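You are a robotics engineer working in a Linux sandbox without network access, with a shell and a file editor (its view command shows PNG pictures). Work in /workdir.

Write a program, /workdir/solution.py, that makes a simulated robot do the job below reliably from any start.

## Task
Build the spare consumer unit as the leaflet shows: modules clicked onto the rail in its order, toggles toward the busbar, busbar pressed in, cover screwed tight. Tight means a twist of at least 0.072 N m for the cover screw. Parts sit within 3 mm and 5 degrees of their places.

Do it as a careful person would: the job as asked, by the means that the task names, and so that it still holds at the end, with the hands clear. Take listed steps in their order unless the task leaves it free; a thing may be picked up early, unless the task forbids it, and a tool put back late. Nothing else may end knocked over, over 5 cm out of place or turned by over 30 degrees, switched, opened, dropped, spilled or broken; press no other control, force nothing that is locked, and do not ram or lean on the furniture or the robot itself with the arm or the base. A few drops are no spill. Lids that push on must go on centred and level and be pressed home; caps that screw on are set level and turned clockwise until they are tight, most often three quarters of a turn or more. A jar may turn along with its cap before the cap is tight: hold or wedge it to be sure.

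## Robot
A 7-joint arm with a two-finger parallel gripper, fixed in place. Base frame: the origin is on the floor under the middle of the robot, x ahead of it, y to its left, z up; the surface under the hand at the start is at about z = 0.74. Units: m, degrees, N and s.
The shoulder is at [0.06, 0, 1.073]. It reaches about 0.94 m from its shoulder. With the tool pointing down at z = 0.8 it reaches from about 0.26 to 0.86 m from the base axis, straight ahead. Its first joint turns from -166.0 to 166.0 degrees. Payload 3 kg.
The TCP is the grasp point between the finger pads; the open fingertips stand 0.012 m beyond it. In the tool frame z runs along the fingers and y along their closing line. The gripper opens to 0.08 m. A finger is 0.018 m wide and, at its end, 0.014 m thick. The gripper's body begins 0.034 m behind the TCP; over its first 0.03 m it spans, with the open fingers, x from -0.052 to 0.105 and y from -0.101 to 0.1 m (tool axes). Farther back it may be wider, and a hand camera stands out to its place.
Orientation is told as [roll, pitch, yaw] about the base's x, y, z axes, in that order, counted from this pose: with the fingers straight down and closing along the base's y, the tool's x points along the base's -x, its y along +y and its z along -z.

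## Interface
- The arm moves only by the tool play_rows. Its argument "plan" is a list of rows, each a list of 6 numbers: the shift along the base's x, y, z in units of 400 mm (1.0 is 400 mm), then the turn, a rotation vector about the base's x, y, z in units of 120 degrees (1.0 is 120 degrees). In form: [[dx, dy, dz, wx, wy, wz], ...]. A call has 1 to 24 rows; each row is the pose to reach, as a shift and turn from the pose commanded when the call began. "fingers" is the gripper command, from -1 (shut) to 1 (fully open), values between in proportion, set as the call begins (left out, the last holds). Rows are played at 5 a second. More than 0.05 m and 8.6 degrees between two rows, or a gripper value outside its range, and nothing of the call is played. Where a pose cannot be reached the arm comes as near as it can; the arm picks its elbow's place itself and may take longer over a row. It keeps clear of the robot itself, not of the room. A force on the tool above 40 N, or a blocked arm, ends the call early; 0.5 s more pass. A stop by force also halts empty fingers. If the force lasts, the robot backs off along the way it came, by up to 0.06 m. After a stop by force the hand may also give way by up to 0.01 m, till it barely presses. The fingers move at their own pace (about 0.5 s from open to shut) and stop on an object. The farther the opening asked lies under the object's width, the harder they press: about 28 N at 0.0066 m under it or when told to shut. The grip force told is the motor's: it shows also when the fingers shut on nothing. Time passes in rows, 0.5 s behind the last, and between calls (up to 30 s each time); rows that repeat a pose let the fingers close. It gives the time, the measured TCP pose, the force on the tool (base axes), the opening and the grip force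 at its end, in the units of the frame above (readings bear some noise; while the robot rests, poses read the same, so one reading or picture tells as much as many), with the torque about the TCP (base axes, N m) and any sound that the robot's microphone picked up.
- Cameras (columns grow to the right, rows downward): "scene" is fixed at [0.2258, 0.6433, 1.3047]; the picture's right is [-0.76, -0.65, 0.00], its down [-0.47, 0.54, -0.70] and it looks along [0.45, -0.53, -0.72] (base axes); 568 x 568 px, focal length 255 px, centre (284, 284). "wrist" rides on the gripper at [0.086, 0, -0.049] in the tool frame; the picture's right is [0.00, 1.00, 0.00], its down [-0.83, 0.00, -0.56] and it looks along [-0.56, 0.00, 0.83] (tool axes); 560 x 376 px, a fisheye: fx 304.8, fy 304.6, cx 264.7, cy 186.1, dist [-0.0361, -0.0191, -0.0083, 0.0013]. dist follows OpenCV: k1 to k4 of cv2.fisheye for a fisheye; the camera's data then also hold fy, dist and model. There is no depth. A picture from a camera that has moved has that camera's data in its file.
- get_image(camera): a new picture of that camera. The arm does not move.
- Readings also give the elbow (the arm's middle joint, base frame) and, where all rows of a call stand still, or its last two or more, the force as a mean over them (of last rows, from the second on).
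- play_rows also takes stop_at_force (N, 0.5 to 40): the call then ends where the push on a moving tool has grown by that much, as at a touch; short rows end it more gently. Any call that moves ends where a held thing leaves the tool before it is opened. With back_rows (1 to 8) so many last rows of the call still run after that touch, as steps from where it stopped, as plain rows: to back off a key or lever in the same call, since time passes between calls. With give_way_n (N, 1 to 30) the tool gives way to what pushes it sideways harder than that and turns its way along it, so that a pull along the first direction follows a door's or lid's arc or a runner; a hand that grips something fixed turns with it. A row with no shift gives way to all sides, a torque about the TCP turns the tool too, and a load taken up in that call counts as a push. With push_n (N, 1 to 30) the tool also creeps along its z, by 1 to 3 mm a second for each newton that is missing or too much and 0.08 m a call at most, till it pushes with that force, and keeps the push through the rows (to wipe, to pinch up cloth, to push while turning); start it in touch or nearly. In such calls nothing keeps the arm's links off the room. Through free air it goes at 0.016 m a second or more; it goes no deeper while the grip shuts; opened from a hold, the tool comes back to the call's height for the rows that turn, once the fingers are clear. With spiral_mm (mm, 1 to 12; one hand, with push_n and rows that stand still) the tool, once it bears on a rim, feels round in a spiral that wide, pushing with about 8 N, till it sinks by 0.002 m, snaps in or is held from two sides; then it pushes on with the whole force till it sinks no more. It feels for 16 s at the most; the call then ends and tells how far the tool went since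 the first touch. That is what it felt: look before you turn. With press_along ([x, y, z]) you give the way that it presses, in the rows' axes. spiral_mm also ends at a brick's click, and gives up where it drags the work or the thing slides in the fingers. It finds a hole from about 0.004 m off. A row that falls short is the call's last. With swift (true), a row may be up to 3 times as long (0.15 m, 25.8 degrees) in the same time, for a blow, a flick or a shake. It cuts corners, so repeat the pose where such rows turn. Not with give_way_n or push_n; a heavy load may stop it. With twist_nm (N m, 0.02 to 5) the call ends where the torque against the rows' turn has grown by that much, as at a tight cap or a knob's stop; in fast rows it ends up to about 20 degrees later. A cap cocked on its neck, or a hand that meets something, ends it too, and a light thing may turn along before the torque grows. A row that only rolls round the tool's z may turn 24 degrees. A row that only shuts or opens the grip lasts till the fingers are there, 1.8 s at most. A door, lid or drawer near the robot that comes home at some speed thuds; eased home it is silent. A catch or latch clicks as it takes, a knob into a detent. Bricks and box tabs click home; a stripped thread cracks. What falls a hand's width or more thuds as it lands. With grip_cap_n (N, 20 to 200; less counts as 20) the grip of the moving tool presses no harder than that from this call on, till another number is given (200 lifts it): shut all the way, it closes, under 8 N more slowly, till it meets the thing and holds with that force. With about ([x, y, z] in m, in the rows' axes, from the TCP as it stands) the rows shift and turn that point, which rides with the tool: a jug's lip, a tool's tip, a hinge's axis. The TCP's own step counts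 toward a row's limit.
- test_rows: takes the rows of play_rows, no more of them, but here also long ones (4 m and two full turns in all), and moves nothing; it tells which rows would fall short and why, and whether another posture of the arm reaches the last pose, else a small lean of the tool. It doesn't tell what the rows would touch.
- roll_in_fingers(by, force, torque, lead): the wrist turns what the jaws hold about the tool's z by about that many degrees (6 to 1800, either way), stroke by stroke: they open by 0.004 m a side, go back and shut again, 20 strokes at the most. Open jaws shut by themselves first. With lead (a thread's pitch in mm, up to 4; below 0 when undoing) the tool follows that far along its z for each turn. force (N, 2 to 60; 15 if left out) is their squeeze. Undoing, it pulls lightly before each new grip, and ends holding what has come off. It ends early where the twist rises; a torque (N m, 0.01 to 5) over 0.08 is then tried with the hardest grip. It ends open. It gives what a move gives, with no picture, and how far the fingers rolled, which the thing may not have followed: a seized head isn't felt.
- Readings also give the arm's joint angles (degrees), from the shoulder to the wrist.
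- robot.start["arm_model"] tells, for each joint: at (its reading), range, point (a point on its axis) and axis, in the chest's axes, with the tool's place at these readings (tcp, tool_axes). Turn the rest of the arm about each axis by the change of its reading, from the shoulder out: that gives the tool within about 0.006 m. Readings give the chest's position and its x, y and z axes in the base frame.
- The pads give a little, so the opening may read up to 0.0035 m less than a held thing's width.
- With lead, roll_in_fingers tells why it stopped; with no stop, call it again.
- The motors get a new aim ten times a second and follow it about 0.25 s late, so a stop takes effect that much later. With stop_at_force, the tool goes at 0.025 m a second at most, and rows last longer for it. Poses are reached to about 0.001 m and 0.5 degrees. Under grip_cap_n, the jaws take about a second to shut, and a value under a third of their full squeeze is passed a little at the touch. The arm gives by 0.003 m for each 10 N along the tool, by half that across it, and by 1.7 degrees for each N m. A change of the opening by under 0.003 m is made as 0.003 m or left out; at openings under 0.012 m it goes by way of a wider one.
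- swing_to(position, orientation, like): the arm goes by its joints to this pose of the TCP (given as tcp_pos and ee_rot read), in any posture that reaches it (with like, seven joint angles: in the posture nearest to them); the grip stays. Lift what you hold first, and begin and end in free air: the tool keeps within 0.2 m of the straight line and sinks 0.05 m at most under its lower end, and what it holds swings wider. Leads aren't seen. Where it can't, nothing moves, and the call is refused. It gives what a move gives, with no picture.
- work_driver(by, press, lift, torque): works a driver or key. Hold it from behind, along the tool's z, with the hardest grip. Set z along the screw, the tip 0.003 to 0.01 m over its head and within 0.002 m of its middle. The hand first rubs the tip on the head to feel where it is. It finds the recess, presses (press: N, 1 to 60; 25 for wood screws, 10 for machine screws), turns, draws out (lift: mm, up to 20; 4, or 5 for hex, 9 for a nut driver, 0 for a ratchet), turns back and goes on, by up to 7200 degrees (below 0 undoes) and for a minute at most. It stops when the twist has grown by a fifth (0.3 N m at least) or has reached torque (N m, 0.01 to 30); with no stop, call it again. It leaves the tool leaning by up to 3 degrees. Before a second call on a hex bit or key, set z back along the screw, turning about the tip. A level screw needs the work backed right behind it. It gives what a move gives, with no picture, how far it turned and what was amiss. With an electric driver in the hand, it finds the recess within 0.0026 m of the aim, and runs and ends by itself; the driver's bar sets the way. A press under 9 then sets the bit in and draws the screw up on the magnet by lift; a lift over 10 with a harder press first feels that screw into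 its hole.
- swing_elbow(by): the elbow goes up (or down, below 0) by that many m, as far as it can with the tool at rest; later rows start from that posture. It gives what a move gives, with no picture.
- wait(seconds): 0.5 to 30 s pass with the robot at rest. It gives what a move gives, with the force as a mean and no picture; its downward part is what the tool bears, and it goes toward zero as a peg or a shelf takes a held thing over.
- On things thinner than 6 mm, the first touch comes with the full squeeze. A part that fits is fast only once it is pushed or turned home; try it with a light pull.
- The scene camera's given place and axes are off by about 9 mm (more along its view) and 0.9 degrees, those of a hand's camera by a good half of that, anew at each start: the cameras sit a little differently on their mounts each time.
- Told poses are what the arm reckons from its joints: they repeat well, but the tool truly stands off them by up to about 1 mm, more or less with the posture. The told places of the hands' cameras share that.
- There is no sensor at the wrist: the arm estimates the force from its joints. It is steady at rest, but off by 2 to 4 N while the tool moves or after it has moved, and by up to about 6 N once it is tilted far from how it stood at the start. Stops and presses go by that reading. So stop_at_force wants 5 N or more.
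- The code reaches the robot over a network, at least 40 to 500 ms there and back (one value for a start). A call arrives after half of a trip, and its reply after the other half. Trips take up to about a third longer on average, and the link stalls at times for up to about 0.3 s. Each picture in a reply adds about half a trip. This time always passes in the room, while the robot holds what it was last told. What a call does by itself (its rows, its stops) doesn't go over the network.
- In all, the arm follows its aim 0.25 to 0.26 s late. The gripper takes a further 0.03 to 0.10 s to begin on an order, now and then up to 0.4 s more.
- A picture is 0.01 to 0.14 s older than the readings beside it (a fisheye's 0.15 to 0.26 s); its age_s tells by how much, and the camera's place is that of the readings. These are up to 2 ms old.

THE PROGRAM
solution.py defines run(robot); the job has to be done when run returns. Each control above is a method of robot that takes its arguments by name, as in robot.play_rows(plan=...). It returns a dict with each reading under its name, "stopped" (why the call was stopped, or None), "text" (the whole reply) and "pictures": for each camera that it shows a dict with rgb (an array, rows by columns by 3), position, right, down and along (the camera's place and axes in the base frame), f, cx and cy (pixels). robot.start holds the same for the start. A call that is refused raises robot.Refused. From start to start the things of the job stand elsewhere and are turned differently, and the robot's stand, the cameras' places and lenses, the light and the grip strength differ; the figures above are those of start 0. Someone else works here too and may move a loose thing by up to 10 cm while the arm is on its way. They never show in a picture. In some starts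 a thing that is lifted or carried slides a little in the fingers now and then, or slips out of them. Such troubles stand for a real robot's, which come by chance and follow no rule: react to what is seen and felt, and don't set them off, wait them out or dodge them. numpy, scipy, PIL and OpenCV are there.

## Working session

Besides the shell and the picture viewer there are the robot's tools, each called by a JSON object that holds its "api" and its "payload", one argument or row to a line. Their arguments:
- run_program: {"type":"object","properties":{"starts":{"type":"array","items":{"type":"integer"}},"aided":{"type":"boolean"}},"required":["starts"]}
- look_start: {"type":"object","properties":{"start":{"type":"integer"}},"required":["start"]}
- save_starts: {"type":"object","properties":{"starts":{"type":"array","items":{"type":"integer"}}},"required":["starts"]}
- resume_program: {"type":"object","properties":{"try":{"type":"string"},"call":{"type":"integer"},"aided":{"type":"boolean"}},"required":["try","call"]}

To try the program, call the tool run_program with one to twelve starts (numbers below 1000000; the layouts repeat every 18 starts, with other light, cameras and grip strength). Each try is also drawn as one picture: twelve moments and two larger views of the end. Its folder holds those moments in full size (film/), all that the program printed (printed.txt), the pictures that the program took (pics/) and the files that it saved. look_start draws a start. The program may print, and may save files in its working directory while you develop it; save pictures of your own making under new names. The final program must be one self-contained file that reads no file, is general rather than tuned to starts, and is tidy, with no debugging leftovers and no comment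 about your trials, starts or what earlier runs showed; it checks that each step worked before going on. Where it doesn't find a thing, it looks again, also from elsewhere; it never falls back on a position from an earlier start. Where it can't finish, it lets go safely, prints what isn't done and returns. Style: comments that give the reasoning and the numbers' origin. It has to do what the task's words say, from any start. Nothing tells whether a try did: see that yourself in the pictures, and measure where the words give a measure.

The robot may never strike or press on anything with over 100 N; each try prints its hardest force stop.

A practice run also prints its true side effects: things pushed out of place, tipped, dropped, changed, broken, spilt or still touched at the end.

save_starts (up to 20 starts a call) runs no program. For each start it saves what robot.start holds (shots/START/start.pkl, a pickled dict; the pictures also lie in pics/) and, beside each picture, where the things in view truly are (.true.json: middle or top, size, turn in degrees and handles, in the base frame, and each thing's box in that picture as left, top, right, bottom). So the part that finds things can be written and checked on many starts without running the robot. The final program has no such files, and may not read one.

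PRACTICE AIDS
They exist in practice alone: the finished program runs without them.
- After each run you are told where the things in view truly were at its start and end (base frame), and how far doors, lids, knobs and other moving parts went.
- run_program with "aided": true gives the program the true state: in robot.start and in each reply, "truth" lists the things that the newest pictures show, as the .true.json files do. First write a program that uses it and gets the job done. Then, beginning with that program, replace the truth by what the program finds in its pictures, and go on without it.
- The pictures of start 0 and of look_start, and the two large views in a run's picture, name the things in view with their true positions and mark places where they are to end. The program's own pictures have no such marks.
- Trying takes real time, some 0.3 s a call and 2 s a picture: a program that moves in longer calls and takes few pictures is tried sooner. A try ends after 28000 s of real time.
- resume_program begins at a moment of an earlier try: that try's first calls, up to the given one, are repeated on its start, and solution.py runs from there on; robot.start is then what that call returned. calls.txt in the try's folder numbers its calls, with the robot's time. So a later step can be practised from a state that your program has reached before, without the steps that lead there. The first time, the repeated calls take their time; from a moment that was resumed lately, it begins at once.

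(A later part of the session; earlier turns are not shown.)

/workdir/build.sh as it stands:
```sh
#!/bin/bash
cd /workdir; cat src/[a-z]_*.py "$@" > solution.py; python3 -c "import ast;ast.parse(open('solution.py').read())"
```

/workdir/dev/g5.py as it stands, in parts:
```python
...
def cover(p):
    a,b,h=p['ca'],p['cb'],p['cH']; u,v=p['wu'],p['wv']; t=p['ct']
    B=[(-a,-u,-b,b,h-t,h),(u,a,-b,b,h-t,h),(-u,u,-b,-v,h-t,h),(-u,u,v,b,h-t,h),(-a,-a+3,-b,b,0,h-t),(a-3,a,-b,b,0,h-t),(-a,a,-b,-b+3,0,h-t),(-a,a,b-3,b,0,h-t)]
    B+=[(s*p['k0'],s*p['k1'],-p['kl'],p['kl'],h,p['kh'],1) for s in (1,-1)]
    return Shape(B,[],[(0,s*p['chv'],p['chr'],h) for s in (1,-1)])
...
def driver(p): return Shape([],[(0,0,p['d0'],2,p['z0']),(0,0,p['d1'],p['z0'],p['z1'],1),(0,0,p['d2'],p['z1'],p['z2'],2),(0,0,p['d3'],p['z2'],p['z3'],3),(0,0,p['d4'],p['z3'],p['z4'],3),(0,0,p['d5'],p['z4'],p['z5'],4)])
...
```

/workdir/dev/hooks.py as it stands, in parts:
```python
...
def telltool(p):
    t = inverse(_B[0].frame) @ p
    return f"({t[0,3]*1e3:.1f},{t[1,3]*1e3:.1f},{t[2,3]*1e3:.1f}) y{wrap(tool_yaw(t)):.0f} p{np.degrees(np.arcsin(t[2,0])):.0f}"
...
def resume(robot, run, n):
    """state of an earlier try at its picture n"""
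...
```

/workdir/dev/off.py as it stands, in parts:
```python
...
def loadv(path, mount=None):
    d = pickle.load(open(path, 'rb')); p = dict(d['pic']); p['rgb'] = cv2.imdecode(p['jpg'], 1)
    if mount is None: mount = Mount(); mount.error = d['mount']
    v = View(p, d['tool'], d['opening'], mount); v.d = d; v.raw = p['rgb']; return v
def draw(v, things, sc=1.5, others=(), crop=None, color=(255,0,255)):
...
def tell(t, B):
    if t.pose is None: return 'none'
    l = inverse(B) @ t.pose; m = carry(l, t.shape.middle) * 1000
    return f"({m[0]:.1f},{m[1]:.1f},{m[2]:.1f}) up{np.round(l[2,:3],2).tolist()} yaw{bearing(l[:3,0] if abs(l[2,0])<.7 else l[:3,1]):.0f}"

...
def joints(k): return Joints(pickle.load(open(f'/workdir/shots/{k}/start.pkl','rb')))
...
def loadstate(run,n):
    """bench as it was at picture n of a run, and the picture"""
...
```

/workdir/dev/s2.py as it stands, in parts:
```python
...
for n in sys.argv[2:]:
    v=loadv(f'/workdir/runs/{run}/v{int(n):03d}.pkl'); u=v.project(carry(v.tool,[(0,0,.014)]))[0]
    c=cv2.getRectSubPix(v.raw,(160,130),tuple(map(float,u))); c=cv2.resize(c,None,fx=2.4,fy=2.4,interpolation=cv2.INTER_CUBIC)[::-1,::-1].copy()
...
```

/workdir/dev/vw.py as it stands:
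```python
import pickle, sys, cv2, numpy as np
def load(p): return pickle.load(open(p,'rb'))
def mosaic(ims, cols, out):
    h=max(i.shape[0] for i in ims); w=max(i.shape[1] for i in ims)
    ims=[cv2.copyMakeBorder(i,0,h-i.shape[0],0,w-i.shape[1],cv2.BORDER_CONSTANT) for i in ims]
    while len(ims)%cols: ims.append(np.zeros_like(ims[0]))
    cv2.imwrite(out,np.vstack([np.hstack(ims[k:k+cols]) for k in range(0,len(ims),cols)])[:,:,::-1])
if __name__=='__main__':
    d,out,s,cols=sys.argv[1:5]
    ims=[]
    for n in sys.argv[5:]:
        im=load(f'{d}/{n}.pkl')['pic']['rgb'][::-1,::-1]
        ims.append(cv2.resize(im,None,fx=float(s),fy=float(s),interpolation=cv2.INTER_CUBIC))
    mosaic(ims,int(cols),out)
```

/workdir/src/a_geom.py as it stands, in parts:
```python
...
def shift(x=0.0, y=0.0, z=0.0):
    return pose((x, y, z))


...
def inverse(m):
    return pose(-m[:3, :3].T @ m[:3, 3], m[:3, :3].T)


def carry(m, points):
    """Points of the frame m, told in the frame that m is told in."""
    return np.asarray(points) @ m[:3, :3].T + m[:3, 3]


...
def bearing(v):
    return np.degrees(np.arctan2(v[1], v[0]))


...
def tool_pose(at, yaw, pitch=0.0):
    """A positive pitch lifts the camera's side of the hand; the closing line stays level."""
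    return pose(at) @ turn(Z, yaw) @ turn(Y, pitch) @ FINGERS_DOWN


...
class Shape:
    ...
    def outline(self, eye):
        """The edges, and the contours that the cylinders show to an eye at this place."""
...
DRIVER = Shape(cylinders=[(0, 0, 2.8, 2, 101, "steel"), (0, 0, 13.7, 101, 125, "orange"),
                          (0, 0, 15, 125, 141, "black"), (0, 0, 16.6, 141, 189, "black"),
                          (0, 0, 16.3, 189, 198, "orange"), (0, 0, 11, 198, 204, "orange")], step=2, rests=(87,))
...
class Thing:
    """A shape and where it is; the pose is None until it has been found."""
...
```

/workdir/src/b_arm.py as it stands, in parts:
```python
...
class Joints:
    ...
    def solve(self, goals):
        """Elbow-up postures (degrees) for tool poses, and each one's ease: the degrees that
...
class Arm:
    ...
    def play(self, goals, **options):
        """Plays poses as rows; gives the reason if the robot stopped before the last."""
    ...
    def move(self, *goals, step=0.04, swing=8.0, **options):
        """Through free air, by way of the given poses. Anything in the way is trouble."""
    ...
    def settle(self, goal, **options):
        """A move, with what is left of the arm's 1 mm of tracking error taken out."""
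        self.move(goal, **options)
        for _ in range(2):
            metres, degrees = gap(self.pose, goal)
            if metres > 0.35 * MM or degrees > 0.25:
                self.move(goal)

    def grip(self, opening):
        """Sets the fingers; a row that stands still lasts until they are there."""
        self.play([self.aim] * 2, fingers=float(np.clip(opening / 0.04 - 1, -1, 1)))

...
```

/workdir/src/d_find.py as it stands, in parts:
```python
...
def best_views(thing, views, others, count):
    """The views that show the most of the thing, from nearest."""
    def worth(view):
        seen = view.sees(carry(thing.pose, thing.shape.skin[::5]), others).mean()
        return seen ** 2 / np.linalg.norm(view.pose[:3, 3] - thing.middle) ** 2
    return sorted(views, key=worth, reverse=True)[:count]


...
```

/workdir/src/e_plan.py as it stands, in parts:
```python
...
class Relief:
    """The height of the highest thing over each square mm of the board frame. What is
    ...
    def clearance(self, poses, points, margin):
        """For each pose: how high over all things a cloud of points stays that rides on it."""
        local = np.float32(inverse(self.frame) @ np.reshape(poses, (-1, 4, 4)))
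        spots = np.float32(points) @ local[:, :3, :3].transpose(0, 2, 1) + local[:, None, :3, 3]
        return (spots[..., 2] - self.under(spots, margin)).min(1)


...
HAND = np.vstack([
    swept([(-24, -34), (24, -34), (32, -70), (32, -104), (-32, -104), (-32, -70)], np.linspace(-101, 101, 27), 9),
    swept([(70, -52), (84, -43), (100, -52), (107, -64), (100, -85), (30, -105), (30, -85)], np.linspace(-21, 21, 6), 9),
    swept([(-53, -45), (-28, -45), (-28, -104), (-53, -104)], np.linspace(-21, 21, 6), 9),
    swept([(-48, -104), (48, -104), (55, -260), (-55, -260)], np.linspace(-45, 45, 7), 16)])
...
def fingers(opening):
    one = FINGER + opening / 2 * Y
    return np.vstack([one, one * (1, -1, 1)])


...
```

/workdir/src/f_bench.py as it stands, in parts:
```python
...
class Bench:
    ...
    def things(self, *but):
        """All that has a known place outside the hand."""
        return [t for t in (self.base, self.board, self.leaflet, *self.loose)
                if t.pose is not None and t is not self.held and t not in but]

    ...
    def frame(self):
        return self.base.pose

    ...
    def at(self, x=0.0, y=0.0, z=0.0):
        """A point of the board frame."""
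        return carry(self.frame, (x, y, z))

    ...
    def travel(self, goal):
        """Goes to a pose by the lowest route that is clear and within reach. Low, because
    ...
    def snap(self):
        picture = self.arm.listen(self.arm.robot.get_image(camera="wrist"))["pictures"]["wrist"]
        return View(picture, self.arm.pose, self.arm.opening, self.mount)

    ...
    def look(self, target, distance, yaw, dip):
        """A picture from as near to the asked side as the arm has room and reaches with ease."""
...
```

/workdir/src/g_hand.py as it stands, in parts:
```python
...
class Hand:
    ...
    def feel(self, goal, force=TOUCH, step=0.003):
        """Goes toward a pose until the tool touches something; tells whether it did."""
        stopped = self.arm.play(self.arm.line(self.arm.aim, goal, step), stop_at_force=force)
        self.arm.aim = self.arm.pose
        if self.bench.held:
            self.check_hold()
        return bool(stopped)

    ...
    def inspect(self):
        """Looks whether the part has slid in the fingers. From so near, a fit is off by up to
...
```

```bash
cd /workdir; export OMP_NUM_THREADS=1; cat > dev/d1.py <<'E'
from off import *
import os
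ims=[]
b,_=loadstate('013_start9',29)
print(tell(b.driver,b.frame), (inverse(b.frame)@b.driver.pose).round(3))
print('base', b.frame.round(3), 'robot in board', carry(inverse(b.frame),(0,0,0)).round(3))
vs=[loadv(f,b.mount) for f in sorted(glob.glob('/workdir/runs/013_start9/v*.pkl'))[:22]]
for v in best_views(b.driver,vs,b.things(b.driver),3):
    ims.append(draw(v,[b.driver],sc=3,crop=15)); 
    uv=v.outline(b.driver,[])[1]; a=np.maximum(uv.min(0)-15,0).astype(int); c=(uv.max(0)+15).astype(int)
    ims.append(np.ascontiguousarray(cv2.resize(v.raw[a[1]:c[1],a[0]:c[0]],None,fx=3,fy=3,interpolation=cv2.INTER_CUBIC)[::-1,::-1]))
mosaic(ims,2,'/workdir/pics/a.png') if False else None
import inspect; print(inspect.getsource(mosaic))
for k in range(18):
    import json
    f=glob.glob(f'/workdir/shots/{k}/pics/*scene*.true.json')
    t=json.load(open(f[0]))
    t=t if isinstance(t,list) else t.get('things',t)
    print(k,[x for x in t if 'driver' in json.dumps(x)])
pickle.dump(ims,open('/tmp/ims.pkl','wb'))
E
./o d1.py | cut -c1-400
```

```text
(-115.4,-293.9,14.6) up[0.0, 1.0, 0.05] yaw180 [[-1.    -0.     0.003 -0.116]
 [ 0.003 -0.052  0.999 -0.397]
 [ 0.     0.999  0.052  0.009]
 [ 0.     0.     0.     1.   ]]
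base [[ 0.707 -0.707 -0.     0.423]
 [ 0.707  0.707 -0.     0.564]
 [ 0.    -0.     1.     0.754]
 [ 0.     0.     0.     1.   ]] robot in board [-0.698 -0.1   -0.754]
def mosaic(ims, cols, out):
    h=max(i.shape[0] for i in ims); w=max(i.shape[1] for i in ims)
    ims=[cv2.copyMakeBorder(i,0,h-i.shape[0],0,w-i.shape[1],cv2.BORDER_CONSTANT) for i in ims]
    while len(ims)%cols: ims.append(np.zeros_like(ims[0]))
    cv2.imwrite(out,np.vstack([np.hstack(ims[k:k+cols]) for k in range(0,len(ims),cols)])[:,:,::-1])

0 [{'name': 'cross screwdriver', 'centre': [0.483, -0.045, 0.767], 'size': [0.204, 0.034, 0.031], 'yaw': -90.0, 'tilt': 0, 'foot_top_z': [0.752, 0.783], 'handles': [[0.483, 0.011, 0.767]], 'box': [343, 244, 376, 273]}]
1 [{'name': 'cross screwdriver', 'centre': [0.479, 0.274, 0.767], 'size': [0.204, 0.034, 0.031], 'yaw': -45.0, 'tilt': 0, 'foot_top_z': [0.752, 0.783], 'handles': [[0.439, 0.314, 0.767]], 'box': [179, 188, 224, 230]}]
2 []
3 [{'name': 'cross screwdriver', 'centre': [0.483, -0.095, 0.767], 'size': [0.204, 0.034, 0.031], 'yaw': -90.0, 'tilt': 0, 'foot_top_z': [0.752, 0.783], 'handles': [[0.483, -0.039, 0.767]], 'box': [362, 206, 395, 240]}]
4 []
5 [{'name': 'cross screwdriver', 'centre': [0.483, -0.095, 0.767], 'size': [0.204, 0.034, 0.031], 'yaw': -90.0, 'tilt': 0, 'foot_top_z': [0.752, 0.783], 'handles': [[0.483, -0.039, 0.767]], 'box': [362, 248, 383, 275]}]
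6 []
7 [{'name': 'cross screwdriver', 'centre': [0.479, 0.274, 0.767], 'size': [0.204, 0.034, 0.031], 'yaw': -45.0, 'tilt': 0, 'foot_top_z': [0.752, 0.783], 'handles': [[0.439, 0.314, 0.767]], 'box': [227, 210, 256, 255]}]
8 [{'name': 'cross screwdriver', 'centre': [0.479, 0.274, 0.767], 'size': [0.204, 0.034, 0.031], 'yaw': -45.0, 'tilt': 0, 'foot_top_z': [0.752, 0.783], 'handles': [[0.439, 0.314, 0.767]], 'box': [227, 221, 255, 263]}]
9 [{'name': 'cross screwdriver', 'centre': [0.55, 0.274, 0.767], 'size': [0.204, 0.034, 0.031], 'yaw': -45.0, 'tilt': 0, 'foot_top_z': [0.752, 0.783], 'handles': [[0.51, 0.314, 0.767]], 'box': [160, 336, 228, 356]}]
10 [{'name': 'cross screwdriver', 'centre': [0.483, -0.095, 0.767], 'size': [0.204, 0.034, 0.031], 'yaw': -90.0, 'tilt': 0, 'foot_top_z': [0.752, 0.783], 'handles': [[0.483, -0.039, 0.767]], 'box': [308, 226, 322, 257]}]
11 []
12 []
13 []
14 []
15 []
16 [{'name': 'cross screwdriver', 'centre': [0.444, 0.239, 0.767], 'size': [0.204, 0.034, 0.031], 'yaw': -45.0, 'tilt': 0, 'foot_top_z': [0.752, 0.783], 'handles': [[0.404, 0.279, 0.767]], 'box': [308, 187, 319, 228]}]
17 []
```

```bash
cd /workdir; export OMP_NUM_THREADS=1; cat > dev/d2.py <<'E'
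from off import *
mosaic(pickle.load(open('/tmp/ims.pkl','rb')),2,'/workdir/pics/a.png')
import re
for f in sorted(glob.glob('/workdir/runs/00[67]_start*/v*.pkl')): pass
for r in sorted(glob.glob('/workdir/runs/0[01][1236789]_start*')):
    fs=sorted(glob.glob(r+'/v*.pkl'))
    if not fs: continue
    d=pickle.load(open(fs[-1],'rb'))
    if d.get('base') is None: continue
    B=d['base']; dr=[p for n,p,*m in d.get('things',[]) if n=='screwdriver']
    print(r.split('/')[-1], 'base', B[:2,3].round(3), round(bearing(B[:3,0])), 'robot', carry(inverse(B),(0,0,0))[:2].round(2), tell(Thing('',DRIVER,dr[0]),B) if dr else '')
E
./o d2.py
```

```text
006_start0 base [0.598 0.25 ] 0 robot [-0.6  -0.25] 
006_start2 base [0.351 0.494] 45 robot [-0.6  -0.11] 
006_start3 base [0.598 0.2  ] 0 robot [-0.6 -0.2] 
006_start4 base [0.352 0.493] 45 robot [-0.6 -0.1] 
006_start5 base [0.598 0.2  ] -1 robot [-0.6  -0.21] 
006_start6 base [ 0.565 -0.281] -45 robot [-0.6 -0.2] 
006_start7 base [0.352 0.564] 45 robot [-0.65 -0.15] 
006_start8 base [0.352 0.564] 45 robot [-0.65 -0.15] 
006_start9 base [0.423 0.564] 46 robot [-0.7  -0.09] 
007_start10 base [0.598 0.2  ] 0 robot [-0.6 -0.2] 
007_start11 base [0.387 0.529] 45 robot [-0.65 -0.1 ] 
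007_start12 base [0.648 0.251] 0 robot [-0.65 -0.25] 
007_start13 base [0.424 0.563] 45 robot [-0.7 -0.1] 
007_start15 base [0.388 0.529] 44 robot [-0.65 -0.11] 
007_start16 base [0.316 0.528] 45 robot [-0.6  -0.15] 
007_start17 base [0.564 0.493] 45 robot [-0.75  0.05] 
008_start1 base [0.352 0.564] 45 robot [-0.65 -0.15] (-115.3,-294.9,11.8) up[0.0, 1.0, 0.06] yaw180
008_start11 base [0.387 0.528] 45 robot [-0.65 -0.1 ] (-115.7,-294.9,11.2) up[-0.0, 1.0, 0.06] yaw179
008_start13 base [0.424 0.563] 45 robot [-0.7 -0.1] (-115.6,-294.9,11.8) up[0.0, 1.0, 0.05] yaw179
008_start3 base [0.598 0.2  ] 0 robot [-0.6 -0.2] (-115.0,-295.0,11.0) up[-0.0, 1.0, 0.06] yaw180
009_start13 base [0.424 0.563] 45 robot [-0.7 -0.1] (-115.5,-294.9,12.1) up[-0.0, 1.0, 0.05] yaw180
011_start11 base [0.387 0.529] 45 robot [-0.65 -0.1 ] (-115.8,-294.8,11.0) up[-0.0, 1.0, 0.06] yaw179
011_start13 base [0.424 0.563] 45 robot [-0.7 -0.1] (-115.9,-294.9,11.9) up[-0.0, 1.0, 0.05] yaw179
011_start3 base [0.598 0.2  ] 0 robot [-0.6 -0.2] (-115.1,-295.0,11.1) up[-0.0, 1.0, 0.06] yaw180
011_start6 base [ 0.565 -0.281] -45 robot [-0.6 -0.2] (-114.9,-294.7,10.8) up[0.87, 0.49, 0.07] yaw-2
012_start11 base [0.387 0.529] 45 robot [-0.65 -0.1 ] (-114.6,-291.5,14.6) up[-0.0, 1.0, 0.05] yaw-180
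012_start13 base [0.424 0.563] 45 robot [-0.7 -0.1] (-118.5,-292.8,14.6) up[0.0, 1.0, 0.05] yaw178
012_start3 base [0.598 0.2  ] 0 robot [-0.6 -0.2] none
012_start6 base [ 0.565 -0.281] -45 robot [-0.6 -0.2] none
013_start0 base [0.598 0.25 ] 0 robot [-0.6  -0.25] (-116.1,-293.8,14.6) up[0.0, 1.0, 0.05] yaw180
013_start2 base [0.351 0.494] 45 robot [-0.6 -0.1] (-115.5,-294.0,14.6) up[-0.0, 1.0, 0.05] yaw180
013_start3 base [0.598 0.2  ] 0 robot [-0.6 -0.2] (-116.1,-294.2,14.6) up[0.0, 1.0, 0.05] yaw179
013_start5 base [0.598 0.2  ] 0 robot [-0.6 -0.2] (-115.3,-293.9,14.6) up[-0.0, 1.0, 0.05] yaw180
013_start6 base [ 0.565 -0.281] -45 robot [-0.6 -0.2] (-114.9,-294.7,10.8) up[0.82, 0.57, 0.07] yaw-3
013_start9 base [0.423 0.564] 45 robot [-0.7 -0.1] (-115.4,-293.9,14.6) up[0.0, 1.0, 0.05] yaw180
016_start9 base [0.423 0.564] 45 robot [-0.7 -0.1] (-115.4,-293.9,14.6) up[0.0, 1.0, 0.05] yaw180
017_start9 base [0.423 0.564] 45 robot [-0.7 -0.1] (-115.4,-293.9,14.6) up[0.0, 1.0, 0.05] yaw180
018_start9 base [0.423 0.564] 45 robot [-0.7 -0.1] (-115.4,-293.9,14.6) up[0.0, 1.0, 0.05] yaw180
```

View /workdir/pics/a.png

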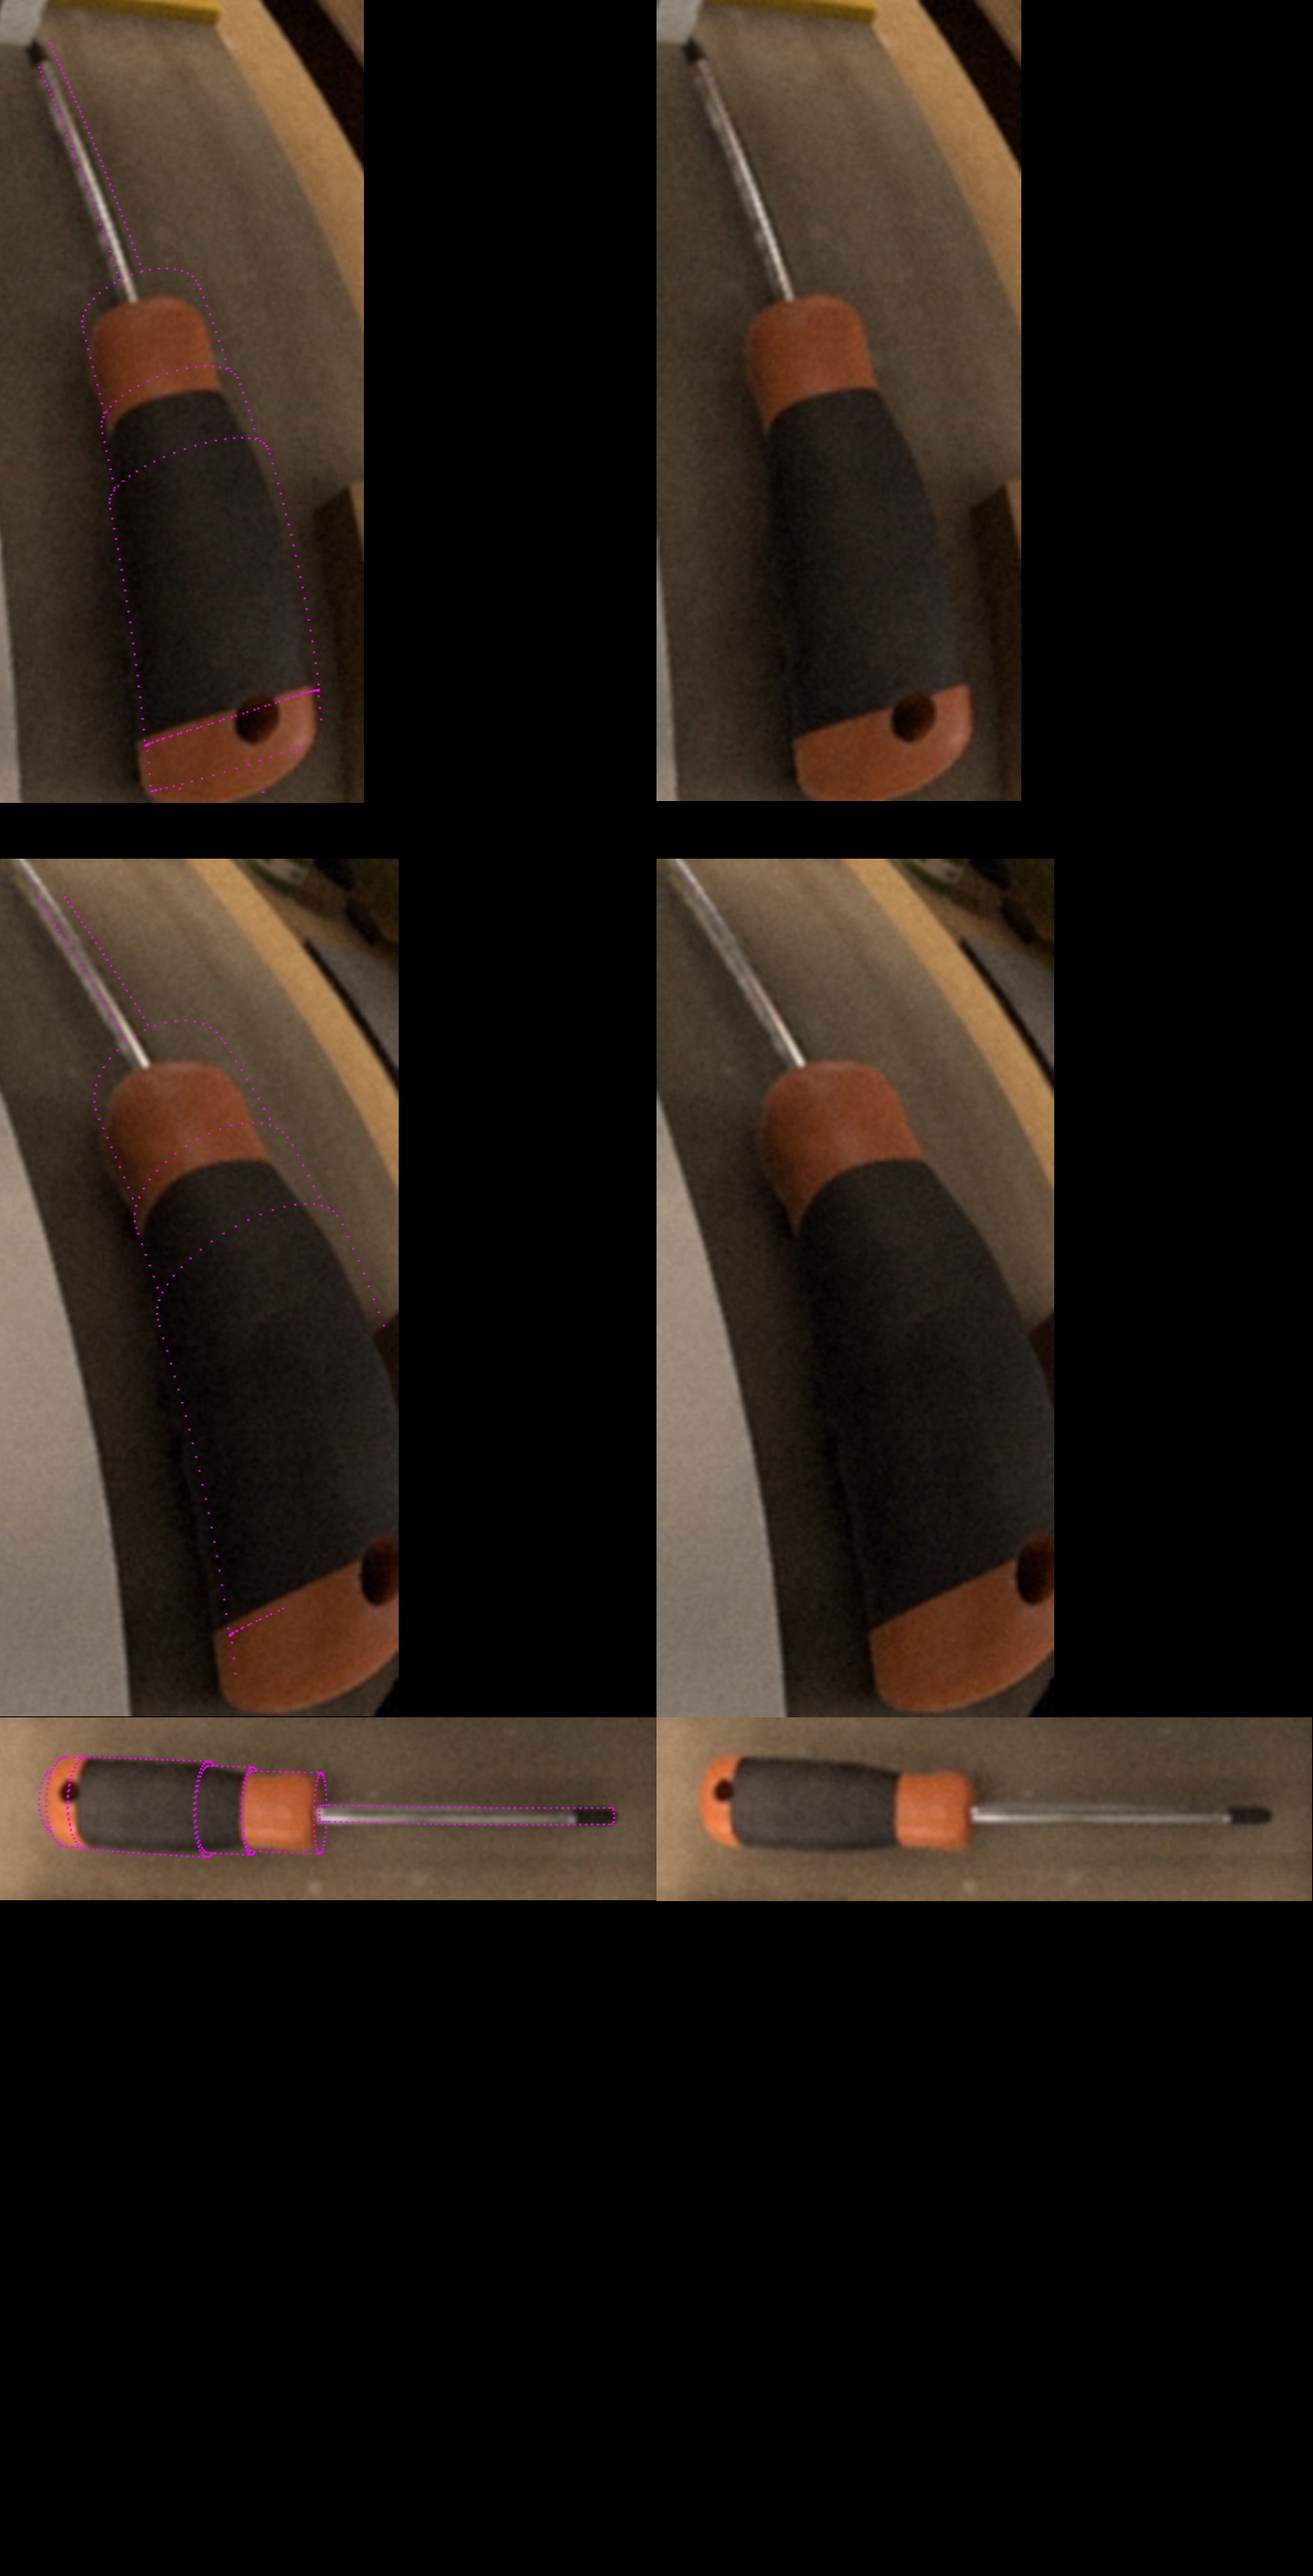

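```bash
cd /workdir; export OMP_NUM_THREADS=1; cat > dev/t9.py <<'E'


def run(robot):
    arm, b, hand = resume(robot, '013_start9', 29)
    arm.move(shift(z=0.08) @ arm.aim, step=0.02)
    d = b.driver
    for yaw, dip, y in ((0, 85, -0.29), (-60, 70, -0.27), (0, 50, -0.28), (-90, 60, -0.25)):
        b.look(b.at(-0.115, y, 0.012), 0.19, b.heading + yaw, dip)
    arm.grip(0.05)
    # camera on the butt's side: heading -y, camera low
    tool = b.frame @ tool_pose((-0.115, -0.215, 0.0195), -90, -30)
    print('cam', carry(inverse(b.frame) @ tool, (0.086, 0, -0.049)).round(3), (inverse(b.frame) @ tool)[:3, 2].round(2))
    tool = b.frame @ tool_pose((-0.115, -0.215, 0.0165), -90, 30)
    print('cam', carry(inverse(b.frame) @ tool, (0.086, 0, -0.049)).round(3), (inverse(b.frame) @ tool)[:3, 2].round(2))
    for yaw in (-90, 90):
      for p in (-30, 30):
        t = tool_pose((-0.115, -0.215, 0.0165), yaw, p)
        print(yaw, p, t[:3, 2].round(2), carry(t, (0.086, 0, -0.049)).round(3), arm.joints.solve(b.frame @ t)[1].round(), Relief(b.things(d), b.frame).clearance(b.frame @ t, np.vstack([HAND, fingers(0.05)]), 3).round(4))
E
./build.sh dev/hooks.py dev/t9.py; cat > dev/d3.py <<'E'
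from off import *
for k,n in ((9,29),(0,20),(3,20),(6,20)):
    b,_=loadstate(f'013_start{k}',n)
    b.cover.pose=b.frame@b.cover.place
    for yaw in (-90, 90):
      for p in (-45,-30,-15,0,15, 30,45):
        t = tool_pose((-0.115, -0.215, 0.0165), yaw, p)
        if t[1,2]>0.01: continue
        q,e=b.arm.joints.solve(b.frame @ t)
        print(k,yaw, p, t[:3, 2].round(2), 'cam',carry(t, (0.086, 0, -0.049)).round(3), e.round(), q.round(), Relief([b.base,b.board,b.cover], b.frame).clearance(b.frame @ t, HAND, 3).round(4))
E
./o d3.py; grep -n "" runs/014_start9/calls.txt | tail -5 | cut -c1-200
```

```text
9 -90 -45 [ 0.   -0.71 -0.71] cam [-0.115 -0.12  -0.01 ] [8.] [[120.  87. -66. 120.  53.  42.  73.]] [-0.0174]
9 -90 -30 [ 0.   -0.5  -0.87] cam [-0.115 -0.116  0.016] [8.] [[ 83.  41. -39. 126. -13.  24. 109.]] [0.0106]
9 -90 -15 [ 0.   -0.26 -0.97] cam [-0.115 -0.119  0.042] [8.] [[ 63.  34. -22. 127.  -8.  21.  96.]] [0.0274]
9 -90 0 [ 0.  0. -1.] cam [-0.115 -0.129  0.066] [37.] [[ 37.  31.   0. 126.   0.  23.  82.]] [0.0348]
9 90 0 [ 0.  0. -1.] cam [-0.115 -0.301  0.066] [48.] [[ 37.  31.   0. 126.   0.  23. -98.]] [0.0348]
9 90 15 [-0.   -0.26 -0.97] cam [-0.115 -0.285  0.086] [49.] [[ 39.  32.  -0. 125. -35.  26. -65.]] [0.0274]
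9 90 30 [-0.   -0.5  -0.87] cam [-0.115 -0.265  0.102] [52.] [[ 43.  33.  -1. 122. -55.  37. -45.]] [0.0106]
9 90 45 [-0.   -0.71 -0.71] cam [-0.115 -0.241  0.112] [46.] [[ 48.  36.  -1. 118. -64.  51. -34.]] [-0.0166]
0 -90 -45 [ 0.   -0.71 -0.71] cam [-0.115 -0.12  -0.01 ] [8.] [[100.  80. -63. 136.  52.  47.  84.]] [-0.0174]
0 -90 -30 [ 0.   -0.5  -0.87] cam [-0.115 -0.116  0.016] [8.] [[ 95.  71. -64. 139.  63.  43.  71.]] [0.0106]
0 -90 -15 [ 0.   -0.26 -0.97] cam [-0.115 -0.119  0.042] [8.] [[ 89.  62. -64. 141.  75.  43.  55.]] [0.0274]
0 -90 0 [ 0.  0. -1.] cam [-0.115 -0.129  0.066] [24.] [[  5.  21.  -0. 149.  -0.  10.  95.]] [0.0348]
0 90 0 [ 0.  0. -1.] cam [-0.115 -0.301  0.066] [25.] [[  5.  21.  -0. 149.  -0.  10. -85.]] [0.0348]
0 90 15 [-0.   -0.26 -0.97] cam [-0.115 -0.285  0.086] [29.] [[  5.  21.  -1. 145. -45.  21. -42.]] [0.0274]
0 90 30 [-0.   -0.5  -0.87] cam [-0.115 -0.265  0.102] [34.] [[ 11.  23.  -0. 140. -55.  36. -28.]] [0.0106]
0 90 45 [-0.   -0.71 -0.71] cam [-0.115 -0.241  0.112] [39.] [[ 18.  27.  -0. 135. -58.  52. -21.]] [-0.0166]
3 -90 -45 [ 0.   -0.71 -0.71] cam [-0.115 -0.12  -0.01 ] [8.] [[ 95.  80. -62. 139.  55.  41.  78.]] [-0.0174]
3 -90 -30 [ 0.   -0.5  -0.87] cam [-0.115 -0.116  0.016] [8.] [[ 90.  70. -63. 141.  67.  38.  63.]] [0.0106]
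3 -90 -15 [ 0.   -0.26 -0.97] cam [-0.115 -0.119  0.042] [8.] [[ 33.  24. -30. 149. -16.  12. 110.]] [0.0274]
3 -90 0 [ 0.  0. -1.] cam [-0.115 -0.129  0.066] [24.] [[ -2.  20.  -0. 150.  -0.  10.  88.]] [0.0348]
3 90 0 [ 0.  0. -1.] cam [-0.115 -0.301  0.066] [24.] [[ -2.  20.  -0. 150.  -0.  10. -92.]] [0.0348]
3 90 15 [-0.   -0.26 -0.97] cam [-0.115 -0.285  0.086] [29.] [[ -3.  21.  -1. 145. -50.  19. -45.]] [0.0274]
3 90 30 [-0.   -0.5  -0.87] cam [-0.115 -0.265  0.102] [32.] [[  4.  22.  -1. 142. -62.  34. -29.]] [0.0106]
3 90 45 [-0.   -0.71 -0.71] cam [-0.115 -0.241  0.112] [36.] [[ 11.  26.  -1. 138. -65.  50. -21.]] [-0.0166]
6 -90 -45 [ 0.   -0.71 -0.71] cam [-0.115 -0.12  -0.01 ] [8.] [[ 43.  81. -61. 138.  57.  37.  73.]] [-0.0174]
6 -90 -30 [ 0.   -0.5  -0.87] cam [-0.115 -0.116  0.016] [8.] [[ 37.  71. -62. 139.  68.  36.  57.]] [0.0106]
6 -90 -15 [ 0.   -0.26 -0.97] cam [-0.115 -0.119  0.042] [8.] [[-18.  26. -29. 146. -13.  12. 103.]] [0.0274]
6 -90 0 [ 0.  0. -1.] cam [-0.115 -0.129  0.066] [28.] [[-52.  22.   0. 146.   0.  12.  83.]] [0.0348]
6 90 0 [ 0.  0. -1.] cam [-0.115 -0.301  0.066] [28.] [[-52.  22.   0. 146.   0.  12. -97.]] [0.0348]
6 90 15 [-0.   -0.26 -0.97] cam [-0.115 -0.285  0.086] [32.] [[-53.  23.  -1. 142. -50.  19. -51.]] [0.0274]
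6 90 30 [-0.   -0.5  -0.87] cam [-0.115 -0.265  0.102] [35.] [[-47.  24.  -1. 139. -65.  33. -32.]] [0.0106]
6 90 45 [-0.   -0.71 -0.71] cam [-0.115 -0.241  0.112] [38.] [[-40.  27.  -1. 136. -69.  49. -23.]] [-0.0166]
130:130 244.3 s get_image
131:131 270.9 s roll_in_fingers
132:132 271.3 s get_image
133:133 297.6 s roll_in_fingers
134:134 297.9 s get_image
```

```bash
cd /workdir; export OMP_NUM_THREADS=1; cat > dev/t9.py <<'E'


def run(robot):
    arm, b, hand = resume(robot, '013_start9', 29)
    b.cover.pose = b.frame @ b.cover.place; b.cover.mounted = True
    arm.move(shift(z=0.08) @ arm.aim, step=0.02)
    d = b.driver
    for yaw, dip, y in ((90, 85, -0.29), (0, 85, -0.29), (0, 50, -0.28), (90, 55, -0.27)):
        b.look(b.at(-0.115, y, 0.012), 0.19, b.heading + yaw, dip)
    arm.grip(0.05)
    tool = b.frame @ tool_pose((-0.115, -0.215, 0.0165), 90, 30)
    b.travel(shift(z=0.05) @ tool); b.snap()
    print('feel', hand.feel(tool, 8, 0.005)); arm.settle(tool)
    arm.grip(0); print('w', arm.opening, arm.reply['finger_force']); b.snap()
    f0 = arm.force
    arm.move(shift(z=0.03) @ tool, step=0.01); b.snap(); print('lifted', arm.force - f0, arm.opening)
    arm.move(shift(z=0.12) @ tool, step=0.015); b.snap()
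    T = np.array([-0.1698, -0.1677, 0.006]); L = 0.182
    def on_arc(phi, back=0.0): return b.frame @ tool_pose(T + L * np.array([0, np.sin(np.radians(phi)), np.cos(np.radians(phi))]) + back * Y, 90)
    arm.move(shift(z=0.04) @ on_arc(60, 0.012), step=0.02); b.snap()
    arm.move(on_arc(60, 0.012), step=0.01); b.snap()
    for phi in (60, 50, 40, 30, 20, 10, 0):
        s = arm.play([on_arc(phi + k) for k in (8, 6, 4, 2, 0, 0) if phi + k <= 60], stop_at_force=10)
        print(phi, s, telltool(arm.pose), (arm.force - f0).round(1), arm.reply['ft_torque'], arm.opening)
        if phi % 20 == 0: b.snap()
        if s: break
    arm.move(b.frame @ shift(y=0.01, z=0.02) @ inverse(b.frame) @ arm.aim, step=0.01); b.snap()
E
./build.sh dev/hooks.py dev/t9.py
```

```text
(no output)
```

{"api": "resume_program", "payload": {
  "try": "014_start9",
  "call": 127
}}

```text
start 9: the program ran to its end; ended at 292 s after 44 calls; force stops 0; side effects: cu driver is still touched; picture: runs/021_start9/film.png
truly, at the start (base frame, m): front cover middle [0.634, 0.368, 0.778], turned -45.0 degrees; main switch middle [0.297, 0.783, 0.77], turned 60.0 degrees; safety switch middle [0.2, 0.808, 0.79], turned -45.0 degrees; forty amp breaker middle [0.133, 0.692, 0.79], turned -45.0 degrees; thirty-two amp breaker middle [0.299, 0.709, 0.79], turned -45.0 degrees; sixteen amp breaker middle [0.069, 0.755, 0.79], turned -45.0 degrees; sixteen amp breaker middle [0.204, 0.621, 0.79], turned -45.0 degrees; six amp breaker middle [0.168, 0.656, 0.79], turned -45.0 degrees; six amp breaker middle [0.158, 0.851, 0.79], turned -45.0 degrees; blank module middle [0.101, 0.723, 0.786], turned -45.0 degrees; busbar middle [0.304, 0.416, 0.756], turned -40.0 degrees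; cover screw middle [0.335, 0.496, 0.756], turned 176.0 degrees; cross screwdriver middle [0.55, 0.274, 0.767], turned -45.0 degrees; consumer unit board middle [0.388, 0.529, 0.754], turned -45.0 degrees; consumer unit base middle [0.423, 0.564, 0.787], turned -45.0 degrees
truly, at the end (base frame, m): front cover middle [0.422, 0.564, 0.814], turned 135.0 degrees; main switch middle [0.297, 0.783, 0.77], turned 64.0 degrees; safety switch middle [0.2, 0.808, 0.79], turned -45.0 degrees; forty amp breaker middle [0.133, 0.692, 0.79], turned -45.0 degrees; thirty-two amp breaker middle [0.299, 0.709, 0.79], turned -45.0 degrees; sixteen amp breaker middle [0.069, 0.755, 0.79], turned -45.0 degrees; sixteen amp breaker middle [0.204, 0.621, 0.79], turned -45.0 degrees; six amp breaker middle [0.168, 0.656, 0.79], turned -45.0 degrees; six amp breaker middle [0.158, 0.851, 0.79], turned -45.0 degrees; blank module middle [0.101, 0.723, 0.786], turned -45.0 degrees; busbar middle [0.304, 0.416, 0.756], turned -40.0 degrees; cover screw middle [0.586, 0.254, 0.755], turned 47.0 degrees; cross screwdriver middle [0.419, 0.327, 0.883], turned -58.0 degrees; consumer unit board middle [0.388, 0.529, 0.754], turned -45.0 degrees; consumer unit base middle [0.422, 0.564, 0.787], turned -45.0 degrees; consumer unit leaflet middle [0.641, 0.649, 0.873], turned -45.0 degrees
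feel False
w 0.0328 37.4
lifted [-1.96  1.02  0.53] 0.0328
60 None (-170.6,-9.8,96.9) y90 p-0 [-1.   1.1 -1.1] [-0.23, -0.12, 0.09] 0.0325
50 None (-170.3,-27.5,122.8) y90 p-0 [-2.3 -0.4 -1.6] [0.14, 0.07, 0.09] 0.0325
40 None (-170.3,-50.7,145.0) y90 p-0 [-2.2  0.5 -0.6] [-0.01, -0.15, 0.07] 0.0325
30 None (-170.1,-76.4,163.5) y90 p-0 [-1.8  1.6 -0.9] [-0.06, 0.08, -0.06] 0.0319
20 None (-170.2,-105.3,177.0) y90 p-0 [-2.1  0.7 -2.1] [0.16, 0.12, 0.03] 0.0316
10 None (-169.7,-135.8,185.6) y90 p-1 [-2.7  2.6 -0.6] [0.16, 0.07, 0.23] 0.0313
0 None (-169.5,-167.5,187.8) y90 p-1 [-2.2  3.  -0.1] [-0.08, 0.0, 0.12] 0.0313
```

```bash
cd /workdir; export OMP_NUM_THREADS=1; cat > dev/v1.py <<'E'
# ./o v1.py RUN cols scale n...   plain pictures
from off import *
run,cols,sc=sys.argv[1],int(sys.argv[2]),float(sys.argv[3])
ims=[]
for n in sys.argv[4:]:
    v=loadv(f'/workdir/runs/{run}/v{int(n):03d}.pkl'); im=np.ascontiguousarray(cv2.resize(v.raw,None,fx=sc,fy=sc,interpolation=cv2.INTER_AREA if sc<1 else cv2.INTER_CUBIC)[::-1,::-1])
    cv2.putText(im,n,(5,20),0,.7,(0,255,0),2); ims.append(im)
mosaic(ims,cols,'/workdir/pics/a.png')
E
./o v1.py 021_start9 3 0.85 1 2 3 5 6 7 8 9 10 11 12 13 14 15
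```

```text
(no output)
```

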